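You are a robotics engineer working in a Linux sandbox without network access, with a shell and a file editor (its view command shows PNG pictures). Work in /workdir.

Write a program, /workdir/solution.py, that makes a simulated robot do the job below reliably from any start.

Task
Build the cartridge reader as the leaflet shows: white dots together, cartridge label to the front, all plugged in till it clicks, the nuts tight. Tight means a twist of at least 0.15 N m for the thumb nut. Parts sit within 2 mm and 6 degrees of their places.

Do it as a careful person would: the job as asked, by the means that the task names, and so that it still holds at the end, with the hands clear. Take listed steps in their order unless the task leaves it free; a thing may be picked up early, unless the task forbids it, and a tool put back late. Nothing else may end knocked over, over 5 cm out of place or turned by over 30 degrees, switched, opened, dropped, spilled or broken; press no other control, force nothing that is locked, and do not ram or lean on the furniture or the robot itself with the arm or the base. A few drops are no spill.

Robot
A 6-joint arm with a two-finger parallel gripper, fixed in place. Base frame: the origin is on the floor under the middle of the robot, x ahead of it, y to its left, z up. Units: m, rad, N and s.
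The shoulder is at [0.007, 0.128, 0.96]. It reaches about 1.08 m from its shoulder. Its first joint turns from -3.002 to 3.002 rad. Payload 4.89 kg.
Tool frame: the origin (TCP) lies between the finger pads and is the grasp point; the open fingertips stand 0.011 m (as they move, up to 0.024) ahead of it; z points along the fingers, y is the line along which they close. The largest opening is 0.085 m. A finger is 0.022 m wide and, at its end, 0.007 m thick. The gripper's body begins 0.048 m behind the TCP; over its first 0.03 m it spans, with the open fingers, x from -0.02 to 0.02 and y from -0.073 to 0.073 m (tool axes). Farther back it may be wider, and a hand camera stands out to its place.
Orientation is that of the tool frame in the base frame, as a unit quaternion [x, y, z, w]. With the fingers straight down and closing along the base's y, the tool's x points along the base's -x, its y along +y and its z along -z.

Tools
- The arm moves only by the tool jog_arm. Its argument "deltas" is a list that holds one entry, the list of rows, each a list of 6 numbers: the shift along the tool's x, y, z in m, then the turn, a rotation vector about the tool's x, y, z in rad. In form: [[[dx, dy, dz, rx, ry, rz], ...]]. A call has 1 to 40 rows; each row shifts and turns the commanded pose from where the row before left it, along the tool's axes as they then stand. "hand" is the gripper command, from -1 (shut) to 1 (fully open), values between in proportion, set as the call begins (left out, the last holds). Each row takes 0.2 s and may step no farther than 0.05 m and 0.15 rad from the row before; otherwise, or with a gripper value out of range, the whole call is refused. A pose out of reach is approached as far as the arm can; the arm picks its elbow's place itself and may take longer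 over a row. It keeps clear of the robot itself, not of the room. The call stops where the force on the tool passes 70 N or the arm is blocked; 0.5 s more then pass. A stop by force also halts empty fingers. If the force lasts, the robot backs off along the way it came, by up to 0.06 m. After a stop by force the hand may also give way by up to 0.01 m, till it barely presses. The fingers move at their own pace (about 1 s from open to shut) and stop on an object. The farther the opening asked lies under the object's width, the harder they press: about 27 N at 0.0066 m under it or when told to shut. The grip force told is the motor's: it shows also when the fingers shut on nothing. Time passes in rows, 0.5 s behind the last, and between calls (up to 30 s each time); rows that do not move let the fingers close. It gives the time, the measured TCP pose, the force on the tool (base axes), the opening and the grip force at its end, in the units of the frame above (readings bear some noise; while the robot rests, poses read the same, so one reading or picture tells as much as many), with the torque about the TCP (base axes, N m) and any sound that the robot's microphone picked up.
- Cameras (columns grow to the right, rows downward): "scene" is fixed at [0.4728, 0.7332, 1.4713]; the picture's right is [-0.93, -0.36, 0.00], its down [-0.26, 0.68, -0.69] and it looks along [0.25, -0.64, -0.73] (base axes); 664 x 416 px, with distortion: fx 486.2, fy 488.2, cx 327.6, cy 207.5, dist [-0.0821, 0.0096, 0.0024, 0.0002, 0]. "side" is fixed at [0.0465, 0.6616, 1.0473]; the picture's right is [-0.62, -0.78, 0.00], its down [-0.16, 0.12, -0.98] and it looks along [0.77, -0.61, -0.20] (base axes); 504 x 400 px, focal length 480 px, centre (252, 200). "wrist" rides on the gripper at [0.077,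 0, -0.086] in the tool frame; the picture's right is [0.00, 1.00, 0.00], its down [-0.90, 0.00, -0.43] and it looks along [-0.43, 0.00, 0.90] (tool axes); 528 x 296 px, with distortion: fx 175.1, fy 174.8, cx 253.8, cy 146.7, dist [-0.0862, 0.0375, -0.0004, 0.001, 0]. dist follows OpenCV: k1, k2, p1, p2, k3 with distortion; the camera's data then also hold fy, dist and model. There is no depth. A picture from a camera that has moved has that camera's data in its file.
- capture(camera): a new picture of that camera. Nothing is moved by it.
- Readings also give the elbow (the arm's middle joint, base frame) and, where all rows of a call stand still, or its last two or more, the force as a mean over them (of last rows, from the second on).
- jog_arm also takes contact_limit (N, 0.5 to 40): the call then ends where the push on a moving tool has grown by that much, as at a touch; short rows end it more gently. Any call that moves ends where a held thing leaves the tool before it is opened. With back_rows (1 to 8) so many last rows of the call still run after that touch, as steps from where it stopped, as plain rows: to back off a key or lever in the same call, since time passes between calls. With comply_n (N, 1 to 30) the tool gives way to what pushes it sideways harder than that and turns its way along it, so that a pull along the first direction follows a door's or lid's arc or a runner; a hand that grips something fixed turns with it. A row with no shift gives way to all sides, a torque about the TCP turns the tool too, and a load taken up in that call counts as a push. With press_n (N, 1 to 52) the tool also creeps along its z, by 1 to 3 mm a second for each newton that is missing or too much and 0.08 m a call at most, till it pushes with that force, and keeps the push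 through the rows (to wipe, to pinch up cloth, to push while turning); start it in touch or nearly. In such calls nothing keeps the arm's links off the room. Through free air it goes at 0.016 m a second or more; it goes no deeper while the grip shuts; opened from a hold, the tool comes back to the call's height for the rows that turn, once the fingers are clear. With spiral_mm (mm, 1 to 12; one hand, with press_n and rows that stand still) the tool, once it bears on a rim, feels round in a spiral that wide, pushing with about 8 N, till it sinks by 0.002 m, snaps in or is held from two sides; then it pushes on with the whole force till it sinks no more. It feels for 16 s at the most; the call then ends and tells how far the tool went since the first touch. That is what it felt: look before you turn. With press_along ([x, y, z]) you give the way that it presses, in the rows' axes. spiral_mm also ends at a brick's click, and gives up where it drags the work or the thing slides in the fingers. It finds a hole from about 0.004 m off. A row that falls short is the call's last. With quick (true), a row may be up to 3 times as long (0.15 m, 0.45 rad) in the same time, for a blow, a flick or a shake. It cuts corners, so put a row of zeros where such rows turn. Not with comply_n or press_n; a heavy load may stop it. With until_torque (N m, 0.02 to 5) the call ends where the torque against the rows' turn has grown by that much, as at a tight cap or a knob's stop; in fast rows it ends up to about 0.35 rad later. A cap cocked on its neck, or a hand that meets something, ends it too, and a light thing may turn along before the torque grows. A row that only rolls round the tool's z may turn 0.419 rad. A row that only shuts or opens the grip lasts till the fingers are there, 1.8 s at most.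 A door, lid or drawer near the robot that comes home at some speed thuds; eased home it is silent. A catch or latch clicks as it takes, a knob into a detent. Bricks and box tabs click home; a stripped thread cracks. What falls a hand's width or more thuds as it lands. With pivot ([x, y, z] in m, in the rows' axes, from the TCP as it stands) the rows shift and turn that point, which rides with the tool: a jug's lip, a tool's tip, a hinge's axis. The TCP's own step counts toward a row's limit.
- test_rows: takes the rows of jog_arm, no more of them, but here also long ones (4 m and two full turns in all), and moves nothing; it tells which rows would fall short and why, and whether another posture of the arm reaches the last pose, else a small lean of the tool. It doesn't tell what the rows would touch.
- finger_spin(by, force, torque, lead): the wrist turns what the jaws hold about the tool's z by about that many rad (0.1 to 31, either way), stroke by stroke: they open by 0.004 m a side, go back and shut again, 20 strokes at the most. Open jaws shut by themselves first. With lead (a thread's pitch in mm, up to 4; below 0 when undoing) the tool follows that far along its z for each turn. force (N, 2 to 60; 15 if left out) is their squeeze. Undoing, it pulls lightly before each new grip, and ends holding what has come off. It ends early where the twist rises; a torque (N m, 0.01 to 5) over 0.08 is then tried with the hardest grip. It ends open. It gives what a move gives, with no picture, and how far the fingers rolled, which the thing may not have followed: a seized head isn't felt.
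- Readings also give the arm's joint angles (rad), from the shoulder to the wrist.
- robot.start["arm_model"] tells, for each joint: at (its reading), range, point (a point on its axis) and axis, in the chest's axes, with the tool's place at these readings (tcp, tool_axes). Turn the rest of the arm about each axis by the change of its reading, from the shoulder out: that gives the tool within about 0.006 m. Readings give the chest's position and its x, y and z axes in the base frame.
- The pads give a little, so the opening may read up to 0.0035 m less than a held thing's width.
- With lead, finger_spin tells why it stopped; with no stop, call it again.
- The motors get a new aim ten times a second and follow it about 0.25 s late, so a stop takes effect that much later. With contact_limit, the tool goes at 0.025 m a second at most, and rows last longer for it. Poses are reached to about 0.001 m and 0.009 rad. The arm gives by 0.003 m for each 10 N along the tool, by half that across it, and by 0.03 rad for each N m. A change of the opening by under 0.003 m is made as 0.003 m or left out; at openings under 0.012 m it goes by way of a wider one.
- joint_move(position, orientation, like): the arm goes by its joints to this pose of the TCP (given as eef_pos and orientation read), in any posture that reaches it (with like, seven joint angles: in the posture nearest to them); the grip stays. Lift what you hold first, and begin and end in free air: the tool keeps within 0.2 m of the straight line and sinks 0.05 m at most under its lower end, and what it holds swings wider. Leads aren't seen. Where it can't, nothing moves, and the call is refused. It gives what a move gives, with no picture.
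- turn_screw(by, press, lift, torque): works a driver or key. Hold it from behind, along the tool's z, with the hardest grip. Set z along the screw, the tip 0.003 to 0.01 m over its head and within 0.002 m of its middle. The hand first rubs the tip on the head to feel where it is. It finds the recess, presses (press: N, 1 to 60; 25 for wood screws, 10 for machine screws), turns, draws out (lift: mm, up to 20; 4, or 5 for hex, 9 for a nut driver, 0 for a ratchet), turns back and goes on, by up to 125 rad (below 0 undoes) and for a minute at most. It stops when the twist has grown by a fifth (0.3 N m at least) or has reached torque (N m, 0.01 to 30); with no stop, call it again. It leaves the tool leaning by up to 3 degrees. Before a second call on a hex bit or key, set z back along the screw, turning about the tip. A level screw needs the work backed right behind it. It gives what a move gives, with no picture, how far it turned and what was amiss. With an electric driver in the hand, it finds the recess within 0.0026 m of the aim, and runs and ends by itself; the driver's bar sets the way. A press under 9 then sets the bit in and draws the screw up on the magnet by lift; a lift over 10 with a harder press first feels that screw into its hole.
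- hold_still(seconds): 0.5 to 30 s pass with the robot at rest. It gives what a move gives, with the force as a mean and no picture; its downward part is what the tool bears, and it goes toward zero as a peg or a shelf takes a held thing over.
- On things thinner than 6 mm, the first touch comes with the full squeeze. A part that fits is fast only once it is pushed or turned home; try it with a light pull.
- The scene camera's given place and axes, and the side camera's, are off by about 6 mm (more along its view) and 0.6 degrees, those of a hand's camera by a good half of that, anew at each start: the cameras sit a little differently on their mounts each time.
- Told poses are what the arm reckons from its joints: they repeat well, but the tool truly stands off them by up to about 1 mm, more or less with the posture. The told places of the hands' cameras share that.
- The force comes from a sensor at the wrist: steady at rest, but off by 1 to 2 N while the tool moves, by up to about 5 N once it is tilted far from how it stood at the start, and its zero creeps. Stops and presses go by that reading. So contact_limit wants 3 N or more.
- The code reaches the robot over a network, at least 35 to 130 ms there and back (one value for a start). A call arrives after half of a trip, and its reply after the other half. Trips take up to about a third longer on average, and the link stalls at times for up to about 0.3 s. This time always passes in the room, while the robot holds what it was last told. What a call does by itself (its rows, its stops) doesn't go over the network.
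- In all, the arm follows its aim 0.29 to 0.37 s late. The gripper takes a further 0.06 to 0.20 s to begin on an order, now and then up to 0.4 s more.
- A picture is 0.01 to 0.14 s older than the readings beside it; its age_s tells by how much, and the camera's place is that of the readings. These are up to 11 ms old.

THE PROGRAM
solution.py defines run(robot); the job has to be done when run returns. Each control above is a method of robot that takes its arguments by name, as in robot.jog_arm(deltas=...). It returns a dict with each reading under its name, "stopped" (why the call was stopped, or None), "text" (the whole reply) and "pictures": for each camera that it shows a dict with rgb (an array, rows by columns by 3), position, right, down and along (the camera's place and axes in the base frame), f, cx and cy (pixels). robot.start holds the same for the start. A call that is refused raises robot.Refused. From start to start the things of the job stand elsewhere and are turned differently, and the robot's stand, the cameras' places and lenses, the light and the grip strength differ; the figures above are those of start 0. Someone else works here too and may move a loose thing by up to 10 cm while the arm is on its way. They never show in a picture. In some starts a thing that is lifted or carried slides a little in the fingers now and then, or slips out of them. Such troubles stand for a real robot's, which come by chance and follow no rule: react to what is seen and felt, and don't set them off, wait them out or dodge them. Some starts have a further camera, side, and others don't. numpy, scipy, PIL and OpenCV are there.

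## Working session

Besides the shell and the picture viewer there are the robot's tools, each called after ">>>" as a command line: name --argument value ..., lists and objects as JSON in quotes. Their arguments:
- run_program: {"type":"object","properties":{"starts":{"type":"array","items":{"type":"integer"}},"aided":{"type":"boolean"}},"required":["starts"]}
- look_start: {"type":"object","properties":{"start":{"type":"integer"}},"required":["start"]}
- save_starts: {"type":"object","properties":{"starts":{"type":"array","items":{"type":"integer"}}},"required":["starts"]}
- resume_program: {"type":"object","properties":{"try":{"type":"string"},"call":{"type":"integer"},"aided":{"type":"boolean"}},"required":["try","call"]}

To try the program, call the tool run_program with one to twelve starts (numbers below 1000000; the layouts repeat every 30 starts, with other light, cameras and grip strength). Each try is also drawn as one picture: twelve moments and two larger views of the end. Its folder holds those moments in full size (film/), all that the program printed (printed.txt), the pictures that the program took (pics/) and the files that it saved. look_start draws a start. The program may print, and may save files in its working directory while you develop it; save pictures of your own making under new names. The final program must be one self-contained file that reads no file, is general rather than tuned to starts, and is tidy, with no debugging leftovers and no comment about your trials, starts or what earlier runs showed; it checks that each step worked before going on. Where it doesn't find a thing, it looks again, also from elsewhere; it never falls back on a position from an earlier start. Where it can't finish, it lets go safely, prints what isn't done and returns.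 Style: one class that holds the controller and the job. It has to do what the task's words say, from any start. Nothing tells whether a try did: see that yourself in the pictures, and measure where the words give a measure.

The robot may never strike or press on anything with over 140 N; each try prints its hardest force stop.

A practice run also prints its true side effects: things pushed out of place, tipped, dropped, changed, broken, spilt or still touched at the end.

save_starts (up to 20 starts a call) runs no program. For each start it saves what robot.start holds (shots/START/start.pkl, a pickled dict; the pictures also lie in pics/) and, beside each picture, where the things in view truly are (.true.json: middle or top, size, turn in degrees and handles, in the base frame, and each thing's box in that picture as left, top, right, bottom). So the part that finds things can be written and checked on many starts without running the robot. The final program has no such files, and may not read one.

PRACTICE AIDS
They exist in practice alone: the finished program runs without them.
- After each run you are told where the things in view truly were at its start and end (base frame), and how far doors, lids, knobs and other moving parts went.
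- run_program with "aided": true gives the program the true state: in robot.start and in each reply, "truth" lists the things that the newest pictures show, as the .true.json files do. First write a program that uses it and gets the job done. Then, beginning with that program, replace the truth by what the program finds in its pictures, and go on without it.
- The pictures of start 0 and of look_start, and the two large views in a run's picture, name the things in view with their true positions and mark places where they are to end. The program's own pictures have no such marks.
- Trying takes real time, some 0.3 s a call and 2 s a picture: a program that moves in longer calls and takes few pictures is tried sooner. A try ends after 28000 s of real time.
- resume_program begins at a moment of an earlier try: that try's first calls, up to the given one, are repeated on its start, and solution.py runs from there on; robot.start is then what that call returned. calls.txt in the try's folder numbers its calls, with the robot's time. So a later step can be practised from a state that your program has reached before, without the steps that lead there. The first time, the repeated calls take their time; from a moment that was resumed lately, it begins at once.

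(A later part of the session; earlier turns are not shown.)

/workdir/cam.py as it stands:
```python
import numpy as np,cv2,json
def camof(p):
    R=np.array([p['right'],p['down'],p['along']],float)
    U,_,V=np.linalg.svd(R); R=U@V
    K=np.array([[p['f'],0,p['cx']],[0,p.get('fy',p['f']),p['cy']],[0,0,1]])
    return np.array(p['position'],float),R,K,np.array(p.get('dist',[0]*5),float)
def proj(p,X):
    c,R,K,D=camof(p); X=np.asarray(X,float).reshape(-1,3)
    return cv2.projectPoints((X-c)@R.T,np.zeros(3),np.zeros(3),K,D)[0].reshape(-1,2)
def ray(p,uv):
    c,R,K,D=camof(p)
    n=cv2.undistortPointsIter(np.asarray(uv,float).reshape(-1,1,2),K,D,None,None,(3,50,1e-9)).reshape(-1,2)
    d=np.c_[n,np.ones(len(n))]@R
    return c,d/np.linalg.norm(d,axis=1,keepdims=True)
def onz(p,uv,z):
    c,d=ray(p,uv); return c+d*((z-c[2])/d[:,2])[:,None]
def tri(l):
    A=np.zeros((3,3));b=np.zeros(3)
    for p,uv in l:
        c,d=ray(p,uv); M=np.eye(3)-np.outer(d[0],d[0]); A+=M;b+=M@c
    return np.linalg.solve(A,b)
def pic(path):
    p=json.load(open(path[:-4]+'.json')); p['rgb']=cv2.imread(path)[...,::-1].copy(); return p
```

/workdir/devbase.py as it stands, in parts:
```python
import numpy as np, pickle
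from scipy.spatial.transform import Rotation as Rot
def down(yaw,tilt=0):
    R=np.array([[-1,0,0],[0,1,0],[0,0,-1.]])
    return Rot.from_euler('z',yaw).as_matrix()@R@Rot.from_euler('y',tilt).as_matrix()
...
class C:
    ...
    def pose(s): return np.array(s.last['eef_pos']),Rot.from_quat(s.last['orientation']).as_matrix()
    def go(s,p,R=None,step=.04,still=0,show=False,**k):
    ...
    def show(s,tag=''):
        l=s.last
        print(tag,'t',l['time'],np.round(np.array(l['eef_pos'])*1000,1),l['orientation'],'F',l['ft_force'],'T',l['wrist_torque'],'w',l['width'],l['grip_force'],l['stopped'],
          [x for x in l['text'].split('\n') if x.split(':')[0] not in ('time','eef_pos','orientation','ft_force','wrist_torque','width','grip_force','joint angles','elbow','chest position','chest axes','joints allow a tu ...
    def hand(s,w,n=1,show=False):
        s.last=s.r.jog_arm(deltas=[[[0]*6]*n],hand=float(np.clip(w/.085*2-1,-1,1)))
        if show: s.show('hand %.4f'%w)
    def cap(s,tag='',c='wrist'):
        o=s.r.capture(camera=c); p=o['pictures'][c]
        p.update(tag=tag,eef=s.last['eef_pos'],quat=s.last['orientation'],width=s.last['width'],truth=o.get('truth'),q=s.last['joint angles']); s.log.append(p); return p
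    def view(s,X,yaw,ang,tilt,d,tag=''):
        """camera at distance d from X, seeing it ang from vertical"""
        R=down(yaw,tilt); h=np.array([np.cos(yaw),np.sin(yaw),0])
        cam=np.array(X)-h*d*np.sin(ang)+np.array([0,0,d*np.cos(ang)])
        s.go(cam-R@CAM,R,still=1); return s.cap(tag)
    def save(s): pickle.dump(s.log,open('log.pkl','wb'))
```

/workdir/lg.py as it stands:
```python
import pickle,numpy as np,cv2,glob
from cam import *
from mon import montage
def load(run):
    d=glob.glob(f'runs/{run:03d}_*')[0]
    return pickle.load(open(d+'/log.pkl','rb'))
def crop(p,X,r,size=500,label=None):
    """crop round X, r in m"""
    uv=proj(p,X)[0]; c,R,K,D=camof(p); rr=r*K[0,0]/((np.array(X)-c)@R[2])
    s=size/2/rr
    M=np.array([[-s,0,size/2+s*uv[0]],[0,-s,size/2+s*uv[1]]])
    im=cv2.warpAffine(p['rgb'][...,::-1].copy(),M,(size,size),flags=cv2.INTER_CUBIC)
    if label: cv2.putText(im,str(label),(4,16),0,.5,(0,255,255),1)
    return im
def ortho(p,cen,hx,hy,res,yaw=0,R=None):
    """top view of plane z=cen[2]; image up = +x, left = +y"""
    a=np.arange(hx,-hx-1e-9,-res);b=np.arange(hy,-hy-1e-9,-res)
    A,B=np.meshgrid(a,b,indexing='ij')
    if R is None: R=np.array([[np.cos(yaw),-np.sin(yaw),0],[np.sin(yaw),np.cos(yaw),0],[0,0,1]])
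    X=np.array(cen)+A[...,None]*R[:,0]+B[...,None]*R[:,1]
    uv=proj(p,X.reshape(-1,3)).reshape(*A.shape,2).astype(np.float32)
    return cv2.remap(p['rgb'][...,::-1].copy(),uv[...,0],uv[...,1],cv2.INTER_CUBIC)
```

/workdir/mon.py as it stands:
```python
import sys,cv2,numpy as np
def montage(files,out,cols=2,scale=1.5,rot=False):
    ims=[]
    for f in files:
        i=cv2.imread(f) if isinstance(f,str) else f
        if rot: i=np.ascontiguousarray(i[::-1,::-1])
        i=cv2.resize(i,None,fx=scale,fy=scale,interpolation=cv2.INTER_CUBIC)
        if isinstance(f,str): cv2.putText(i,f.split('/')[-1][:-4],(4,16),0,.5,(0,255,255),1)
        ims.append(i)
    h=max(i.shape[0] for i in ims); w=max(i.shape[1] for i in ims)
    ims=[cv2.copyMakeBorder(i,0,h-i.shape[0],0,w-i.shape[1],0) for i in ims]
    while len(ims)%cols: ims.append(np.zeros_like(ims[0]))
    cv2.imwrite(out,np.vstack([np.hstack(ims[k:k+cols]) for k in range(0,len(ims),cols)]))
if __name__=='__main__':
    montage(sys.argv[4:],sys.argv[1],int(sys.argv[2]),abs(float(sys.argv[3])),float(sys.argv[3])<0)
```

View /workdir/v/a.png

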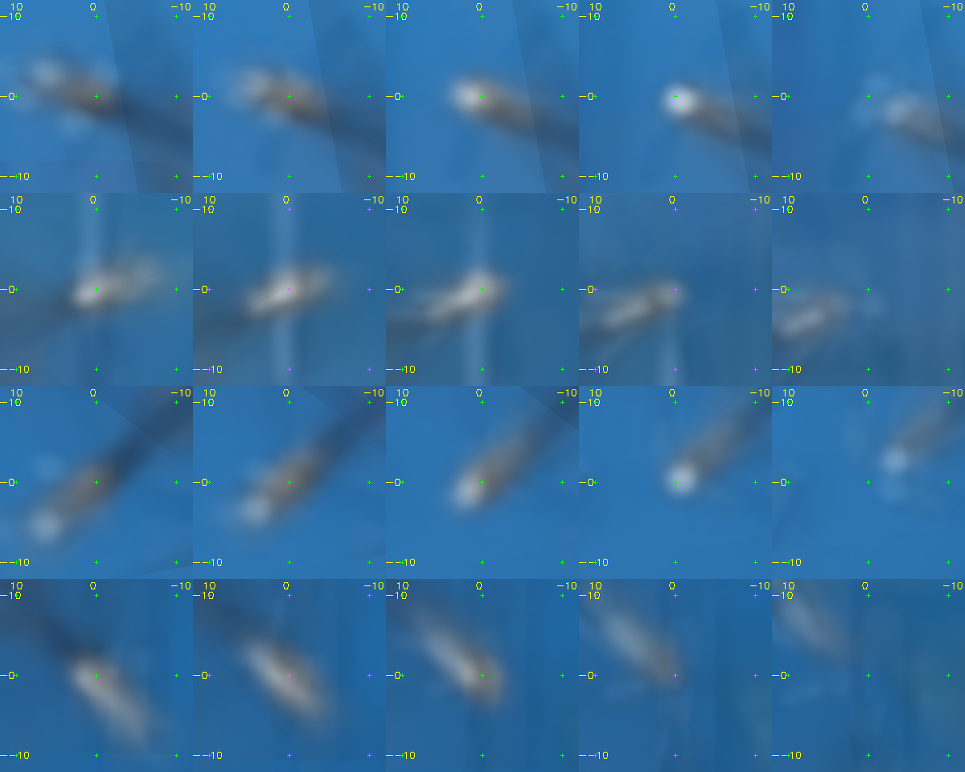

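>>> run_program --starts '[0]'

```text
start 0: the program ran to its end; ended at 97 s after 80 calls; force stops 0; side effects: none; picture: runs/008_start0/film.png
truly, at the start (base frame, m): spacer middle [0.648, 0.058, 0.749], turned 158.0 degrees; spacer middle [0.75, 0.329, 0.749], turned -7.0 degrees; spacer middle [0.64, 0.336, 0.749], turned -124.0 degrees; spacer middle [0.629, 0.142, 0.749], turned -65.0 degrees; reader board middle [0.875, 0.376, 0.771], turned 93.0 degrees; clear cover middle [0.85, -0.079, 0.761], turned -90.0 degrees; memory chip middle [0.745, 0.274, 0.748], turned -118.0 degrees; memory chip middle [0.63, 0.282, 0.748], turned 67.0 degrees; controller module middle [0.623, 0.393, 0.748], turned 81.0 degrees; display module middle [0.742, 0.37, 0.75], turned -172.0 degrees; thumb nut middle [0.745, -0.011, 0.75], turned -73.0 degrees; thumb nut middle [0.735, -0.059, 0.75], turned -90.0 degrees; thumb nut middle [0.675, -0.004, 0.75], turned -90.0 degrees; thumb nut middle [0.675, -0.059, 0.75], turned -90.0 degrees; menu knob middle [0.763, -0.192, 0.75], turned -162.0 degrees; game cartridge middle [0.735, -0.126, 0.773], turned -90.0 degrees
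truly, at the end (base frame, m): spacer middle [0.733, 0.061, 0.759], turned 155.0 degrees; spacer middle [0.75, 0.329, 0.749], turned -7.0 degrees; spacer middle [0.64, 0.336, 0.749], turned -124.0 degrees; spacer middle [0.629, 0.142, 0.749], turned -65.0 degrees; reader board middle [0.875, 0.376, 0.771], turned 93.0 degrees; clear cover middle [0.85, -0.079, 0.761], turned -90.0 degrees; memory chip middle [0.745, 0.274, 0.748], turned -118.0 degrees; memory chip middle [0.63, 0.282, 0.748], turned 67.0 degrees; controller module middle [0.623, 0.393, 0.748], turned 81.0 degrees; display module middle [0.742, 0.37, 0.75], turned -172.0 degrees; thumb nut middle [0.745, -0.011, 0.75], turned -73.0 degrees; thumb nut middle [0.735, -0.059, 0.75], turned -90.0 degrees; thumb nut middle [0.675, -0.004, 0.75], turned -90.0 degrees; thumb nut middle [0.675, -0.059, 0.75], turned -90.0 degrees; menu knob middle [0.763, -0.192, 0.75], turned -162.0 degrees; game cartridge middle [0.735, -0.126, 0.773], turned -90.0 degrees
 lies on the row's line, as far along as the tool got ["stopped in row 13: the force on the tool changed by as much as was asked; the commanded pose now lies on the row's line, as far along as the tool got"]
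[735.5  61.5 805. ] t 87.3 [735.6  60.6 824.9] [-0.001, 1.0, 0.001, -0.001] F [0.7, 0.2, 0.9] T [-0.05, 0.08, -0.02] w 0.012 26.6 stopped in row 8: the force on the tool changed by as much as was asked; the commanded pose now lies on the row's line, as far along as the tool got ["stopped in row 8: the force on the tool changed by as much as was asked; the commanded pose now lies on the row's line, as far along as the tool got"]
(3, 0) t 87.3 [735.6  60.6 824.9] [-0.001, 1.0, 0.001, -0.001] F [0.7, 0.2, 0.9] T [-0.05, 0.08, -0.02] w 0.012 26.6 stopped in row 8: the force on the tool changed by as much as was asked; the commanded pose now lies on the row's line, as far along as the tool got ["stopped in row 8: the force on the tool changed by as much as was asked; the commanded pose now lies on the row's line, as far along as the tool got"]
[732.5  58.5 805. ] t 91.2 [732.4  58.6 825. ] [-0.001, 1.0, 0.001, -0.001] F [0.1, 0.0, 1.3] T [-0.01, 0.01, 0.0] w 0.012 26.7 stopped in row 7: the force on the tool changed by as much as was asked; the commanded pose now lies on the row's line, as far along as the tool got ["stopped in row 7: the force on the tool changed by as much as was asked; the commanded pose now lies on the row's line, as far along as the tool got"]
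(0, -3) t 91.2 [732.4  58.6 825. ] [-0.001, 1.0, 0.001, -0.001] F [0.1, 0.0, 1.3] T [-0.01, 0.01, 0.0] w 0.012 26.7 stopped in row 7: the force on the tool changed by as much as was asked; the commanded pose now lies on the row's line, as far along as the tool got ["stopped in row 7: the force on the tool changed by as much as was asked; the commanded pose now lies on the row's line, as far along as the tool got"]
[732.5  61.5 770. ] t 95.2 [732.3  61.3 824.2] [-0.001, 1.0, 0.001, -0.001] F [0.4, 0.6, 0.4] T [-0.09, 0.05, -0.03] w 0.012 26.3 stopped in row 7: the force on the tool changed by as much as was asked; the commanded pose now lies on the row's line, as far along as the tool got ["stopped in row 7: the force on the tool changed by as much as was asked; the commanded pose now lies on the row's line, as far along as the tool got"]
hand 0.0300 t 96.5 [732.3  61.3 824.1] [-0.001, 1.0, 0.001, -0.001] F [0.1, 0.2, 0.1] T [-0.04, 0.02, -0.03] w 0.0305 0.1 None ['mean force: [0.28, 0.36, 0.3]']
```

```bash
cd /workdir; sed -e 's/ stopped in row.*/ STOP/' runs/008_start0/printed.txt | grep -v '^\[73' | cut -c1-170
python3 - <<'E'
s=open('devbase.py').read()
s=s.replace("import numpy as np, pickle\n","import numpy as np, pickle, builtins\n_out=open('out.txt','w')\ndef print(*a): builtins.print(*a,file=_out,flush=True)\n")
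s=s.replace("l['grip_force'],l['stopped'],","l['grip_force'],")
s=s.replace("[x for x in l['text']","[x[:28] if x.startswith('stopped in row') and 'by as much' in x else x for x in l['text']").replace("not in ('time',","not in ('mean force','time',")
open('devbase.py','w').write(s)
from lg import *
L=load(8);print([p['tag'] for p in L])
montage([p['rgb'][::-1,::-1,::-1] for p in [L[0],L[3],L[6],L[9]]],'v/a.png',2,1.5)
montage([p['rgb'][110:230,194:314][::-1,::-1,::-1] for p in L[7:15]],'v/b.png',4,3.5)
E
```

```text
[680. 200. 745.] t 7.7 [680.5 199.2 756.1] [-0.001, 1.0, 0.001, -0.001] F [0.4, 0.7, 0.6] T [-0.1, 0.03, -0.02] w 0.0853 0.1 STOP
[680. 200. 745.] t 12.2 [679.8 200.7 763. ] [-0.001, 1.0, 0.0, -0.001] F [0.1, -0.1, 1.3] T [0.02, 0.03, -0.01] w 0.0605 0.0 STOP
[680. 200. 745.] t 16.3 [680. 200. 766.] [-0.001, 1.0, 0.0, -0.001] F [0.8, 0.4, 0.7] T [-0.05, 0.14, -0.02] w 0.0452 0.0 STOP
[680. 200. 745.] t 20.1 [680.2 200.  767.3] [-0.001, 1.0, 0.0, -0.001] F [0.4, 0.2, 1.1] T [-0.03, 0.1, -0.01] w 0.0352 0.1 STOP
[680. 200. 745.] t 24.0 [679.4 199.9 768.1] [0.0, 1.0, 0.0, -0.001] F [0.1, 0.1, 0.8] T [-0.02, 0.03, -0.01] w 0.0253 0.0 STOP
[680. 200. 745.] t 27.6 [680.2 200.1 768.6] [-0.001, 1.0, 0.0, -0.001] F [0.6, 0.1, 1.1] T [-0.04, 0.12, 0.0] w 0.0152 0.0 STOP
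[680. 200. 745.] t 30.9 [680.2 200.  773.2] [-0.001, 1.0, 0.0, -0.002] F [0.3, 0.1, 0.6] T [-0.01, 0.05, -0.02] w 0.0 19.7 STOP
[647.5  58.5 769.5] t 36.7 [647.4  57.7 768.9] [-0.001, 1.0, 0.0, -0.001] F [0.8, -0.3, 0.5] T [0.05, 0.11, -0.01] w 0.03 0.1 None []
hand 0.0000 t 38.2 [647.4  57.6 768.9] [-0.001, 1.0, 0.0, -0.001] F [0.4, -0.3, 0.7] T [0.05, 0.05, -0.01] w 0.012 26.7 None ['mean force: [0.47, -0.38, 0.71]']
[647.5  58.5 840. ] t 39.3 [647.1  58.  839.8] [-0.001, 1.0, 0.001, -0.001] F [0.7, 0.4, 0.0] T [-0.08, 0.08, -0.03] w 0.012 26.8 None []
(0, 0) t 44.5 [732.6  61.1 804.2] [-0.001, 1.0, 0.001, -0.001] F [0.0, 0.1, 0.7] T [-0.04, -0.02, 0.0] w 0.012 26.1 None []
(1, 0) t 49.4 [732.9  61.1 814.7] [-0.001, 1.0, 0.001, -0.001] F [0.2, 0.1, 0.7] T [-0.01, 0.02, -0.01] w 0.012 26.6 STOP
(-1, 0) t 55.0 [731.8  61.6 804.7] [-0.001, 1.0, 0.001, -0.001] F [0.4, -0.1, 0.3] T [0.01, 0.04, -0.01] w 0.012 27.0 None []
(0, 1) t 59.9 [732.7  61.9 814.5] [-0.001, 1.0, 0.001, -0.001] F [0.4, 0.2, 1.4] T [-0.02, 0.07, -0.01] w 0.012 26.8 STOP
(0, -1) t 64.8 [732.5  61.  814.7] [-0.001, 1.0, 0.001, -0.001] F [0.5, 0.0, 1.3] T [0.0, 0.06, 0.0] w 0.012 27.1 STOP
(2, 0) t 68.8 [734.4  61.8 824.9] [-0.001, 1.0, 0.001, -0.001] F [0.5, 0.1, 0.9] T [-0.01, 0.05, 0.01] w 0.012 26.6 STOP
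(-2, 0) t 74.4 [731.5  61.  805.4] [-0.001, 1.0, 0.001, 0.001] F [3.0, 1.2, 1.7] T [0.01, -0.07, -0.02] w 0.012 26.4 None []
(0, 2) t 78.3 [733.   62.6 825. ] [-0.001, 1.0, 0.001, -0.001] F [0.0, 0.2, 1.1] T [-0.02, -0.02, -0.01] w 0.012 26.7 STOP
(0, -2) t 83.3 [732.1  60.8 814.5] [-0.001, 1.0, 0.001, -0.001] F [0.0, 0.8, 0.7] T [-0.01, 0.03, -0.01] w 0.012 27.3 STOP
(3, 0) t 87.3 [735.6  60.6 824.9] [-0.001, 1.0, 0.001, -0.001] F [0.7, 0.2, 0.9] T [-0.05, 0.08, -0.02] w 0.012 26.6 STOP
(0, -3) t 91.2 [732.4  58.6 825. ] [-0.001, 1.0, 0.001, -0.001] F [0.1, 0.0, 1.3] T [-0.01, 0.01, 0.0] w 0.012 26.7 STOP
hand 0.0300 t 96.5 [732.3  61.3 824.1] [-0.001, 1.0, 0.001, -0.001] F [0.1, 0.2, 0.1] T [-0.04, 0.02, -0.03] w 0.0305 0.1 None ['mean force: [0.28, 0.36, 0.3]']
['touch', 'touch', 'touch', 'touch', 'touch', 'touch', 'touch', 'pre', 'at', 'grip', 'lift', 'hover', 'end', 'down', 'done']
```

View /workdir/v/a.png

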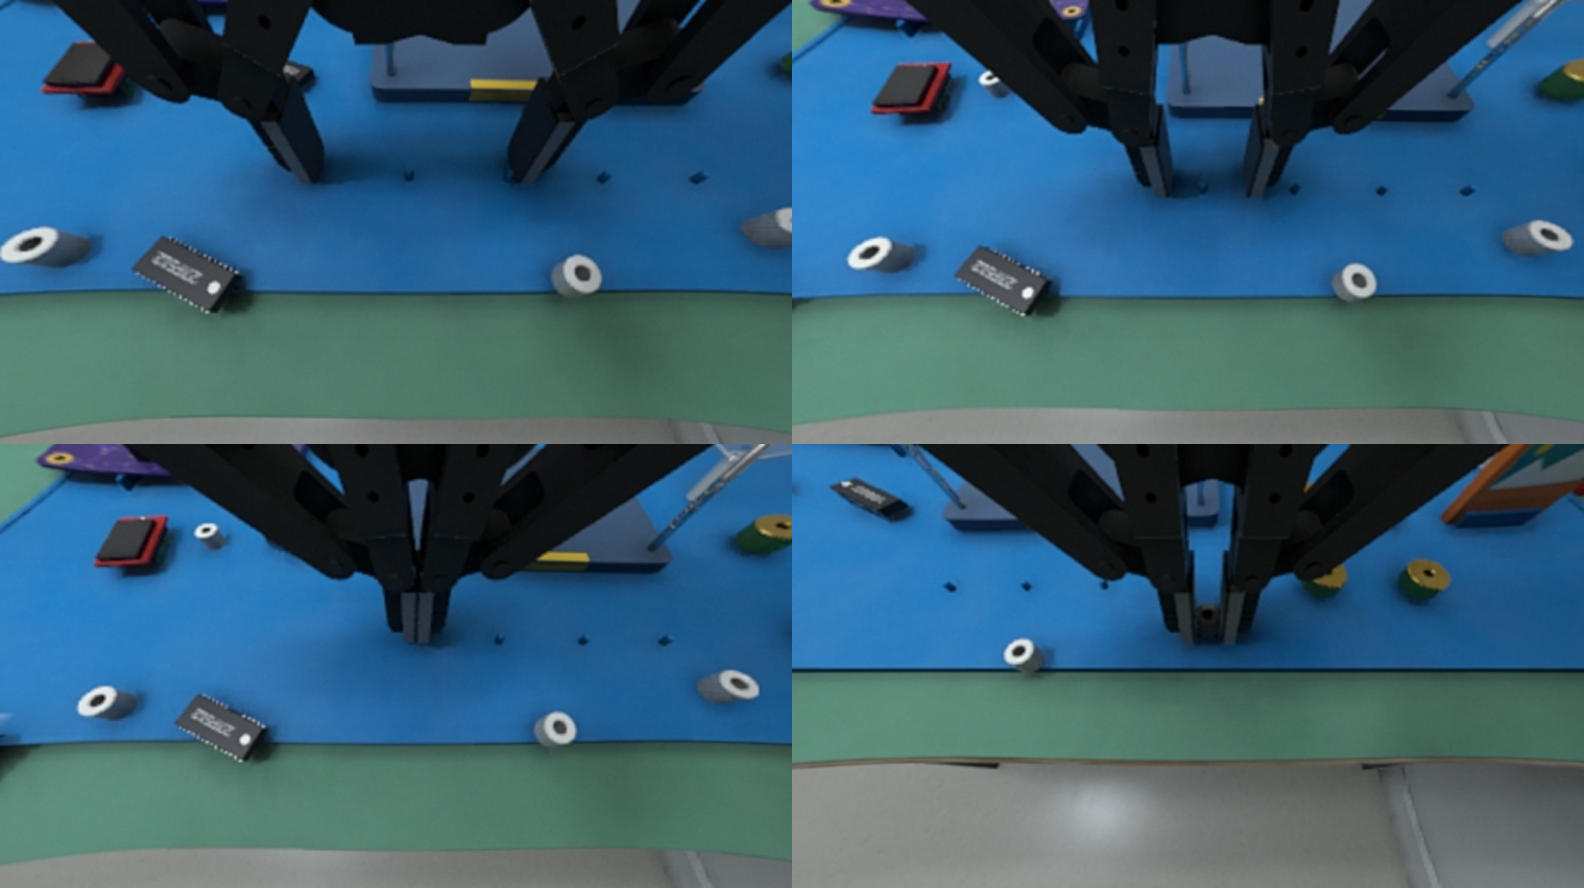

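View /workdir/v/b.png

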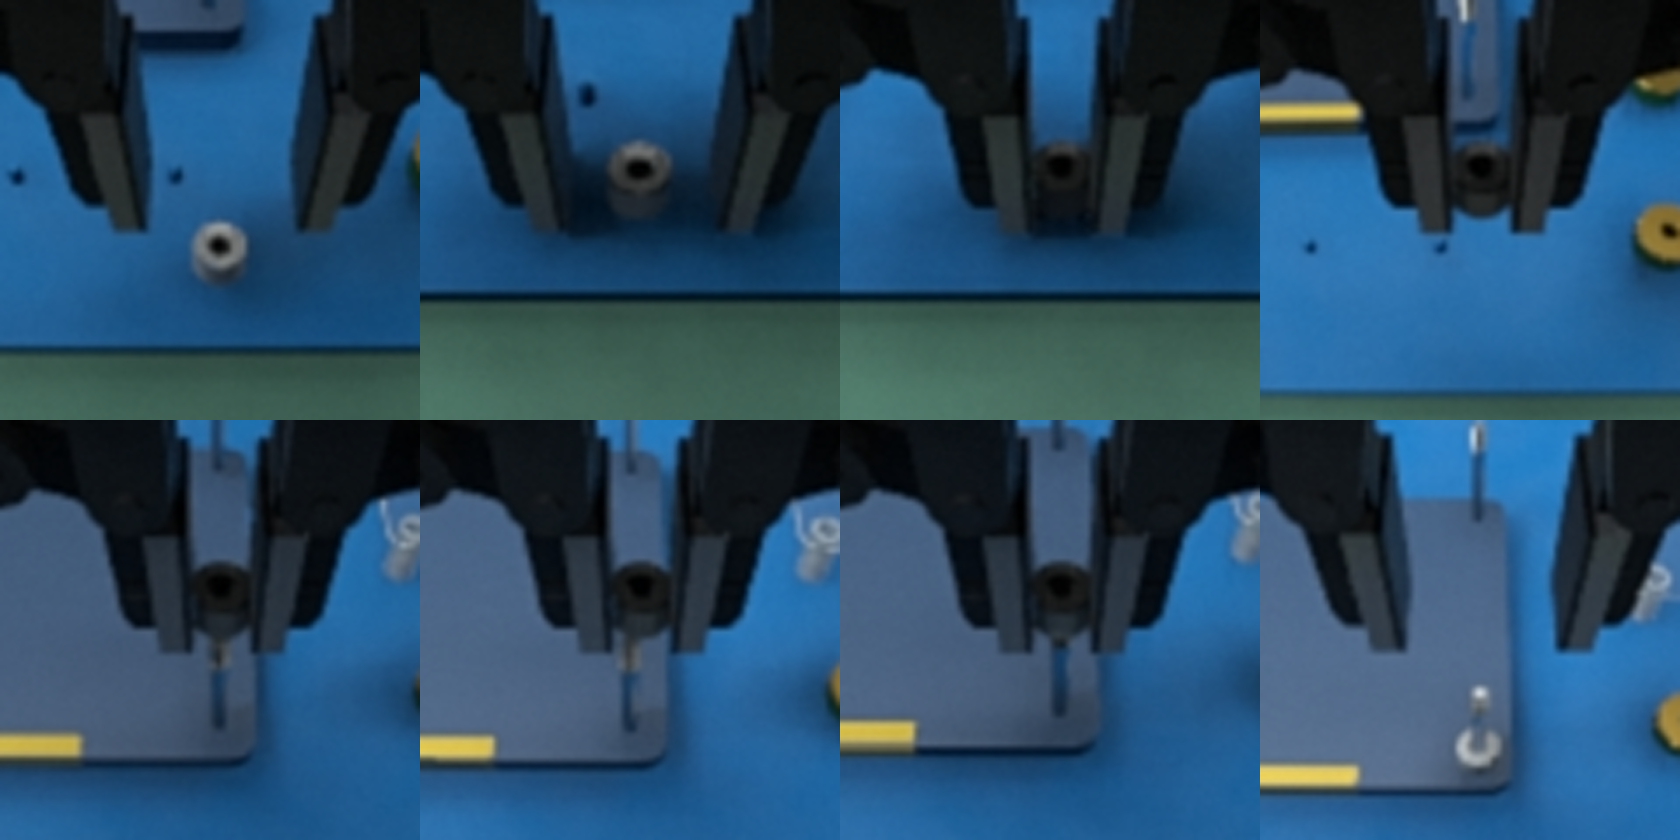

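```bash
cd /workdir
cat >> devbase.py <<'E'
    def jog(s,rows,tag='',**k):
        s.last=s.r.jog_arm(deltas=[rows],**k); s.p=s.pose()[0]; s.show(tag); return s.last
    def press(s,n,tag='press',rows=5,**k): return s.jog([[0]*6]*rows,tag,press_n=n,**k)
    def sync(s,p,R):
        s.last=s.r.joint_move(position=list(map(float,p)),orientation=list(map(float,Rot.from_matrix(R).as_quat())),like=s.last['joint angles']); s.p=np.array(p,float);s.R=R
    def turn(s,p,yaw):
        y0=np.arctan2(-s.R[0,1],s.R[1,1])
        if abs(yaw-y0)>2.5: s.go((s.p+p)/2,down((y0+yaw)/2))
        s.go(p,down(yaw))
    def pick(s,x,y,ztip,yaw,w,tag):
        s.hand(w+.014); s.turn(np.array([x,y,.87]),yaw)
        z=ztip+tip(w)
        s.go([x,y,z+.015],still=1); s.go([x,y,z],step=.005,still=1); s.cap(tag+' at')
        s.hand(0,show=True); s.cap(tag+' grip'); s.go([x,y,z+.02],step=.01); s.go([x,y,.88]); s.show('lift'); s.cap(tag+' lift')
def tip(w): return np.interp(w,[0,.015,.025,.035,.045,.06,.085],[.024,.024,.0235,.0227,.0214,.0184,.0115])
rad=np.radians
B=np.array([.7842,.1362,0])
E
cat > e.py <<'E'
def run(robot):
    c=C(robot)
    c.go([.68,.2,.9],down(0))
    for (x,y),st,o in [((.6475,.058),(-1,-1),(2.5,0)),((.6285,.142),(-1,1),(0,-2.5)),((.6395,.336),(1,1),(0,0)),((.7495,.3295),(1,-1),(-3,2))]:
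        c.pick(x,y,.7455,0,.013,'spacer')
        S=B+[st[0]*.052+o[0]/1000,st[1]*.075+o[1]/1000,0]
        c.go(S+[0,0,.87]); c.go(S+[0,0,.828],still=1,show=True); c.cap('hover')
        c.press(8,'spiral',spiral_mm=5); c.cap('down')
        c.hand(.025); c.go(c.p+[0,0,.08]); 
        t=c.last['time']; c.sync(c.p+[0,0,.003],down(0)); c.show('sync %.1f'%(c.last['time']-t))
    # board
    a=rad(182.9); X=np.array([.874,.3767])+.04*np.array([np.cos(a),np.sin(a)])
    c.pick(X[0],X[1],.7545,a-np.pi/2,.017,'board')
    c.turn(B+[.04,0,.88],-np.pi/2); c.cap('board over')
    c.go(B+[.04,0,.83],still=1,show=True); c.cap('board hover')
    c.go(B+[.04,0,.79],step=.002,contact_limit=6,show=True); c.cap('board down')
    c.save()
E
cat devbase.py e.py > solution.py
```

```text
(no output)
```

>>> run_program --starts '[0]'

```text
start 0: the program ran to its end; ended at 122 s after 90 calls; force stops 0; side effects: cr board is still touched; picture: runs/009_start0/film.png
truly, at the start (base frame, m): spacer middle [0.648, 0.058, 0.749], turned 158.0 degrees; spacer middle [0.75, 0.329, 0.749], turned -7.0 degrees; spacer middle [0.64, 0.336, 0.749], turned -124.0 degrees; spacer middle [0.629, 0.142, 0.749], turned -65.0 degrees; reader board middle [0.875, 0.376, 0.771], turned 93.0 degrees; clear cover middle [0.85, -0.079, 0.761], turned -90.0 degrees; memory chip middle [0.745, 0.274, 0.748], turned -118.0 degrees; memory chip middle [0.63, 0.282, 0.748], turned 67.0 degrees; controller module middle [0.623, 0.393, 0.748], turned 81.0 degrees; display module middle [0.742, 0.37, 0.75], turned -172.0 degrees; thumb nut middle [0.745, -0.011, 0.75], turned -73.0 degrees; thumb nut middle [0.735, -0.059, 0.75], turned -90.0 degrees; thumb nut middle [0.675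, -0.004, 0.75], turned -90.0 degrees; thumb nut middle [0.675, -0.059, 0.75], turned -90.0 degrees; menu knob middle [0.763, -0.192, 0.75], turned -162.0 degrees; game cartridge middle [0.735, -0.126, 0.773], turned -90.0 degrees
truly, at the end (base frame, m): spacer middle [0.733, 0.062, 0.759], turned 157.0 degrees; spacer middle [0.837, 0.062, 0.759], turned -9.0 degrees; spacer middle [0.837, 0.211, 0.759], turned -123.0 degrees; spacer middle [0.733, 0.211, 0.759], turned -66.0 degrees; reader board middle [0.785, 0.137, 0.784], turned -90.0 degrees; clear cover middle [0.85, -0.079, 0.761], turned -90.0 degrees; memory chip middle [0.745, 0.274, 0.748], turned -118.0 degrees; memory chip middle [0.63, 0.282, 0.748], turned 67.0 degrees; controller module middle [0.623, 0.393, 0.748], turned 81.0 degrees; display module middle [0.742, 0.37, 0.75], turned -172.0 degrees; thumb nut middle [0.745, -0.011, 0.75], turned -73.0 degrees; thumb nut middle [0.735, -0.059, 0.75], turned -90.0 degrees; thumb nut middle [0.675, -0.004, 0.75], turned -90.0 degrees; thumb nut middle [0.675, -0.059, 0.75], turned -90.0 degrees; menu knob middle [0.763, -0.192, 0.75], turned -162.0 degrees; game cartridge middle [0.735, -0.126, 0.773], turned -90.0 degrees
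```

```bash
cd /workdir; cat runs/009*/out.txt; tail -3 runs/009*/calls.txt; python3 - <<'E'
from lg import *
L=load(9);print([p['tag'] for p in L])
montage([p['rgb'][::-1,::-1,::-1] for p in L[-4:]],'v/a.png',2,1.6)
E
```

```text
hand 0.0000 t 10.0 [647.9  57.4 769.1] [-0.001, 1.0, 0.001, -0.001] F [0.2, -0.1, 0.9] T [0.01, 0.04, 0.0] w 0.012 26.7 []
lift t 12.5 [647.3  57.4 880. ] [-0.001, 1.0, 0.001, -0.001] F [0.1, 0.3, 0.1] T [-0.05, 0.01, 0.0] w 0.012 26.4 []
[734.7  61.2 828. ] t 15.1 [734.7  60.2 827.9] [-0.001, 1.0, 0.001, -0.001] F [0.5, 0.0, 0.4] T [-0.01, 0.05, 0.0] w 0.012 26.6 []
spiral t 23.0 [733.1  61.7 778.6] [-0.001, 1.0, 0.002, -0.001] F [0.6, 0.0, 1.7] T [-0.02, 0.02, 0.01] w 0.012 27.1 ['the tool went since the first touch: [-0.0017, 0.0012, -0.0465]', 'stopped in row 5: it sank and bears again, or is held from two sides; the commanded pose is now the measured one']
sync 0.9 t 26.2 [732.9  61.7 861.3] [-0.001, 1.0, 0.001, -0.001] F [0.8, 0.5, 0.2] T [-0.07, 0.11, -0.01] w 0.0253 0.0 []
hand 0.0000 t 33.0 [628.2 141.8 769.5] [-0.001, 1.0, 0.001, -0.001] F [0.3, -0.3, 0.7] T [0.01, 0.06, -0.02] w 0.012 26.5 []
lift t 35.6 [628.2 141.8 879.9] [-0.001, 1.0, 0.001, -0.001] F [0.3, -0.1, 0.6] T [0.01, 0.04, -0.01] w 0.012 26.6 []
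[732.2 208.7 828. ] t 38.4 [731.5 208.7 827.7] [-0.001, 1.0, 0.002, -0.001] F [0.5, 0.0, 1.2] T [0.0, 0.05, -0.01] w 0.012 26.5 []
spiral t 46.1 [731.8 211.4 779. ] [-0.001, 1.0, -0.001, 0.003] F [-0.4, 0.0, 1.5] T [0.0, -0.02, -0.01] w 0.012 27.3 ['the tool went since the first touch: [0.0, 0.0026, -0.0465]', 'stopped in row 5: it sank and bears again, or is held from two sides; the commanded pose is now the measured one']
sync 0.9 t 49.4 [731.3 211.3 862.2] [-0.001, 1.0, -0.001, 0.003] F [0.5, 0.1, 0.0] T [-0.01, 0.08, -0.04] w 0.0253 0.1 []
hand 0.0000 t 56.1 [638.9 336.3 769.5] [-0.001, 1.0, 0.001, -0.002] F [0.4, 0.0, 1.0] T [-0.02, 0.05, 0.0] w 0.0127 27.1 []
lift t 58.6 [638.8 336.5 879.5] [-0.001, 1.0, 0.0, -0.002] F [0.1, 0.1, -0.1] T [-0.02, 0.01, -0.02] w 0.0127 26.3 []
[836.2 211.2 828. ] t 61.7 [835.8 211.4 828.1] [-0.001, 1.0, 0.001, -0.002] F [0.2, 0.0, 0.5] T [0.01, 0.0, 0.01] w 0.0127 27.5 []
spiral t 70.2 [835.4 210.9 779.6] [0.003, 1.0, 0.003, 0.005] F [1.5, 0.8, 0.7] T [0.0, 0.07, -0.02] w 0.0127 26.5 ['the tool went since the first touch: [-0.0009, -0.0008, -0.0001]', 'stopped in row 5: it sank and bears again, or is held from two sides; the commanded pose is now the measured one']
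sync 0.9 t 73.4 [835.1 211.1 862.7] [-0.001, 1.0, 0.001, 0.002] F [0.0, 0.1, 0.5] T [0.01, 0.0, -0.02] w 0.0248 0.1 []
hand 0.0000 t 80.9 [749.3 329.6 769.8] [-0.001, 1.0, 0.001, 0.0] F [0.7, -0.3, 0.9] T [0.03, 0.1, 0.0] w 0.0127 26.4 []
lift t 83.5 [749.3 329.6 880.1] [-0.001, 1.0, 0.0, 0.0] F [0.3, 0.1, 0.0] T [-0.04, 0.04, -0.03] w 0.0127 26.7 []
[833.2  63.2 828. ] t 86.8 [833.6  64.  828.7] [-0.001, 1.0, 0.001, 0.0] F [0.5, 0.1, 0.6] T [-0.03, 0.07, -0.02] w 0.0127 26.8 []
spiral t 95.5 [836.5  61.8 778.9] [-0.001, 1.0, 0.002, 0.004] F [0.4, -0.1, 1.4] T [-0.01, 0.04, -0.02] w 0.0127 26.6 ['the tool went since the first touch: [0.0031, -0.0022, -0.0464]', 'stopped in row 5: it sank and bears again, or is held from two sides; the commanded pose is now the measured one']
sync 0.9 t 98.7 [836.5  62.  862.3] [-0.001, 1.0, 0.0, 0.001] F [0.0, 0.1, -0.1] T [-0.04, -0.01, 0.0] w 0.0248 0.1 []
hand 0.0000 t 107.0 [834.2 375.  778.7] [0.724, -0.69, 0.002, 0.001] F [0.7, 0.3, 1.4] T [-0.09, 0.05, -0.03] w 0.016 26.7 []
lift t 109.6 [833.9 374.8 880.3] [0.724, -0.69, 0.001, 0.002] F [0.1, 0.2, -0.9] T [-0.05, 0.05, -0.02] w 0.016 26.8 []
[824.2 136.2 830. ] t 117.0 [824.  136.9 830.6] [0.706, 0.708, -0.001, -0.001] F [-0.2, 0.1, -0.1] T [-0.03, -0.07, -0.02] w 0.016 26.8 []
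[824.2 136.2 790. ] t 121.7 [824.5 136.2 791.7] [0.707, 0.707, 0.001, -0.002] F [1.1, -0.4, 3.3] T [0.1, 0.18, -0.02] w 0.016 26.6 []
88 117.0 s capture
89 121.7 s jog_arm
90 121.8 s capture
['spacer at', 'spacer grip', 'spacer lift', 'hover', 'down', 'spacer at', 'spacer grip', 'spacer lift', 'hover', 'down', 'spacer at', 'spacer grip', 'spacer lift', 'hover', 'down', 'spacer at', 'spacer grip', 'spacer lift', 'hover', 'down', 'board at', 'board grip', 'board lift', 'board over', 'board hover', 'board down']
```

View /workdir/v/a.png

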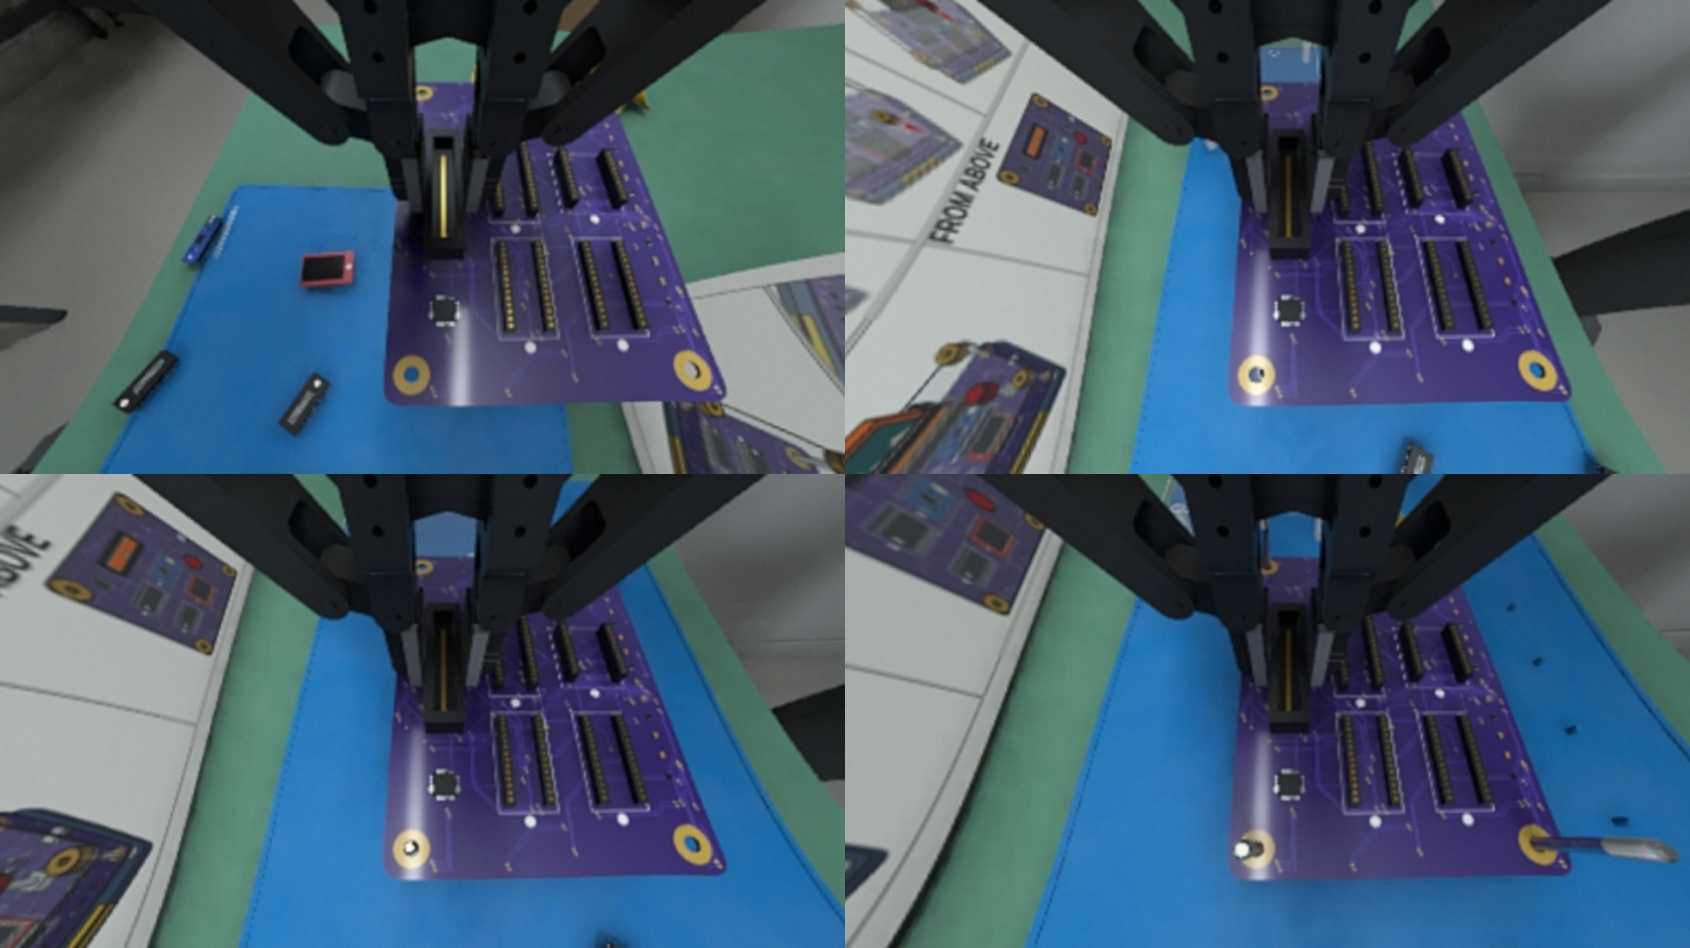

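```bash
cd /workdir
cat > e.py <<'E'
def run(robot):
    c=C(robot)
    c.go(c.p+[0,0,-.004],step=.001,contact_limit=6,show=True)
    c.hand(.03,show=True); c.go(c.p+[0,0,.08]); c.sync(c.p+[0,0,.003],down(-np.pi/2))
    c.view(B+[0,0,.766],-np.pi/2,.15,0,.16,'board on')
    for name,(x,y),yaw,zt,w,seat,zs,o in [('chip',(.7445,.2742),-118,.7485,.016,(8,42),.770,(0,0)),('chip',(.6295,.2822),67,.7485,.016,(-28,42),.770,(1.5,1.5)),('disp',(.7415,.3703),8,.749,.027,(-30,-10),.775,(0,0))]:
        c.pick(x,y,zt,rad(yaw),w,name)
        S=B+np.array([seat[0]+o[0],seat[1]+o[1],0])/1000
        c.turn(S+[0,0,.88],rad(-90 if name=='chip' else 90))
        c.go(S+[0,0,zs+.024+.012],still=1,show=True); c.cap(name+' hover')
        c.go(S+[0,0,zs+.018],step=.001,contact_limit=4,show=True); c.cap(name+' touch')
        c.press(5);c.press(10);c.press(15);c.press(20);c.press(30); c.cap(name+' pressed')
        c.hand(w+.006,show=True); c.go(c.p+[0,0,.06]); c.cap(name+' left'); c.sync(c.p+[0,0,.02],down(rad(-90 if name=='chip' else 90)))
    c.save()
E
cat devbase.py e.py > solution.py
```

```text
(no output)
```

>>> resume_program --try "runs/009_start0" --call 89

```text
start 0: the program ran to its end; ended at 224 s after 83 calls; force stops 0; side effects: none; picture: runs/010_start0/film.png
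truly, at the start (base frame, m): spacer middle [0.648, 0.058, 0.749], turned 158.0 degrees; spacer middle [0.75, 0.329, 0.749], turned -7.0 degrees; spacer middle [0.64, 0.336, 0.749], turned -124.0 degrees; spacer middle [0.629, 0.142, 0.749], turned -65.0 degrees; reader board middle [0.875, 0.376, 0.771], turned 93.0 degrees; clear cover middle [0.85, -0.079, 0.761], turned -90.0 degrees; memory chip middle [0.745, 0.274, 0.748], turned -118.0 degrees; memory chip middle [0.63, 0.282, 0.748], turned 67.0 degrees; controller module middle [0.623, 0.393, 0.748], turned 81.0 degrees; display module middle [0.742, 0.37, 0.75], turned -172.0 degrees; thumb nut middle [0.745, -0.011, 0.75], turned -73.0 degrees; thumb nut middle [0.735, -0.059, 0.75], turned -90.0 degrees; thumb nut middle [0.675, -0.004, 0.75], turned -90.0 degrees; thumb nut middle [0.675, -0.059, 0.75], turned -90.0 degrees; menu knob middle [0.763, -0.192, 0.75], turned -162.0 degrees; game cartridge middle [0.735, -0.126, 0.773], turned -90.0 degrees
truly, at the end (base frame, m): spacer middle [0.733, 0.061, 0.759], turned 157.0 degrees; spacer middle [0.837, 0.061, 0.759], turned -8.0 degrees; spacer middle [0.837, 0.211, 0.759], turned -123.0 degrees; spacer middle [0.733, 0.211, 0.759], turned -66.0 degrees; reader board middle [0.785, 0.137, 0.784], turned -90.0 degrees; clear cover middle [0.85, -0.079, 0.761], turned -90.0 degrees; memory chip middle [0.793, 0.179, 0.77], turned -90.0 degrees; memory chip middle [0.757, 0.179, 0.77], turned -90.0 degrees; controller module middle [0.623, 0.393, 0.748], turned 81.0 degrees; display module middle [0.755, 0.124, 0.781], turned -90.0 degrees; thumb nut middle [0.745, -0.011, 0.75], turned -73.0 degrees; thumb nut middle [0.735, -0.059, 0.75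], turned -90.0 degrees; thumb nut middle [0.675, -0.004, 0.75], turned -90.0 degrees; thumb nut middle [0.675, -0.059, 0.75], turned -90.0 degrees; menu knob middle [0.763, -0.192, 0.75], turned -162.0 degrees; game cartridge middle [0.735, -0.126, 0.773], turned -90.0 degrees
```

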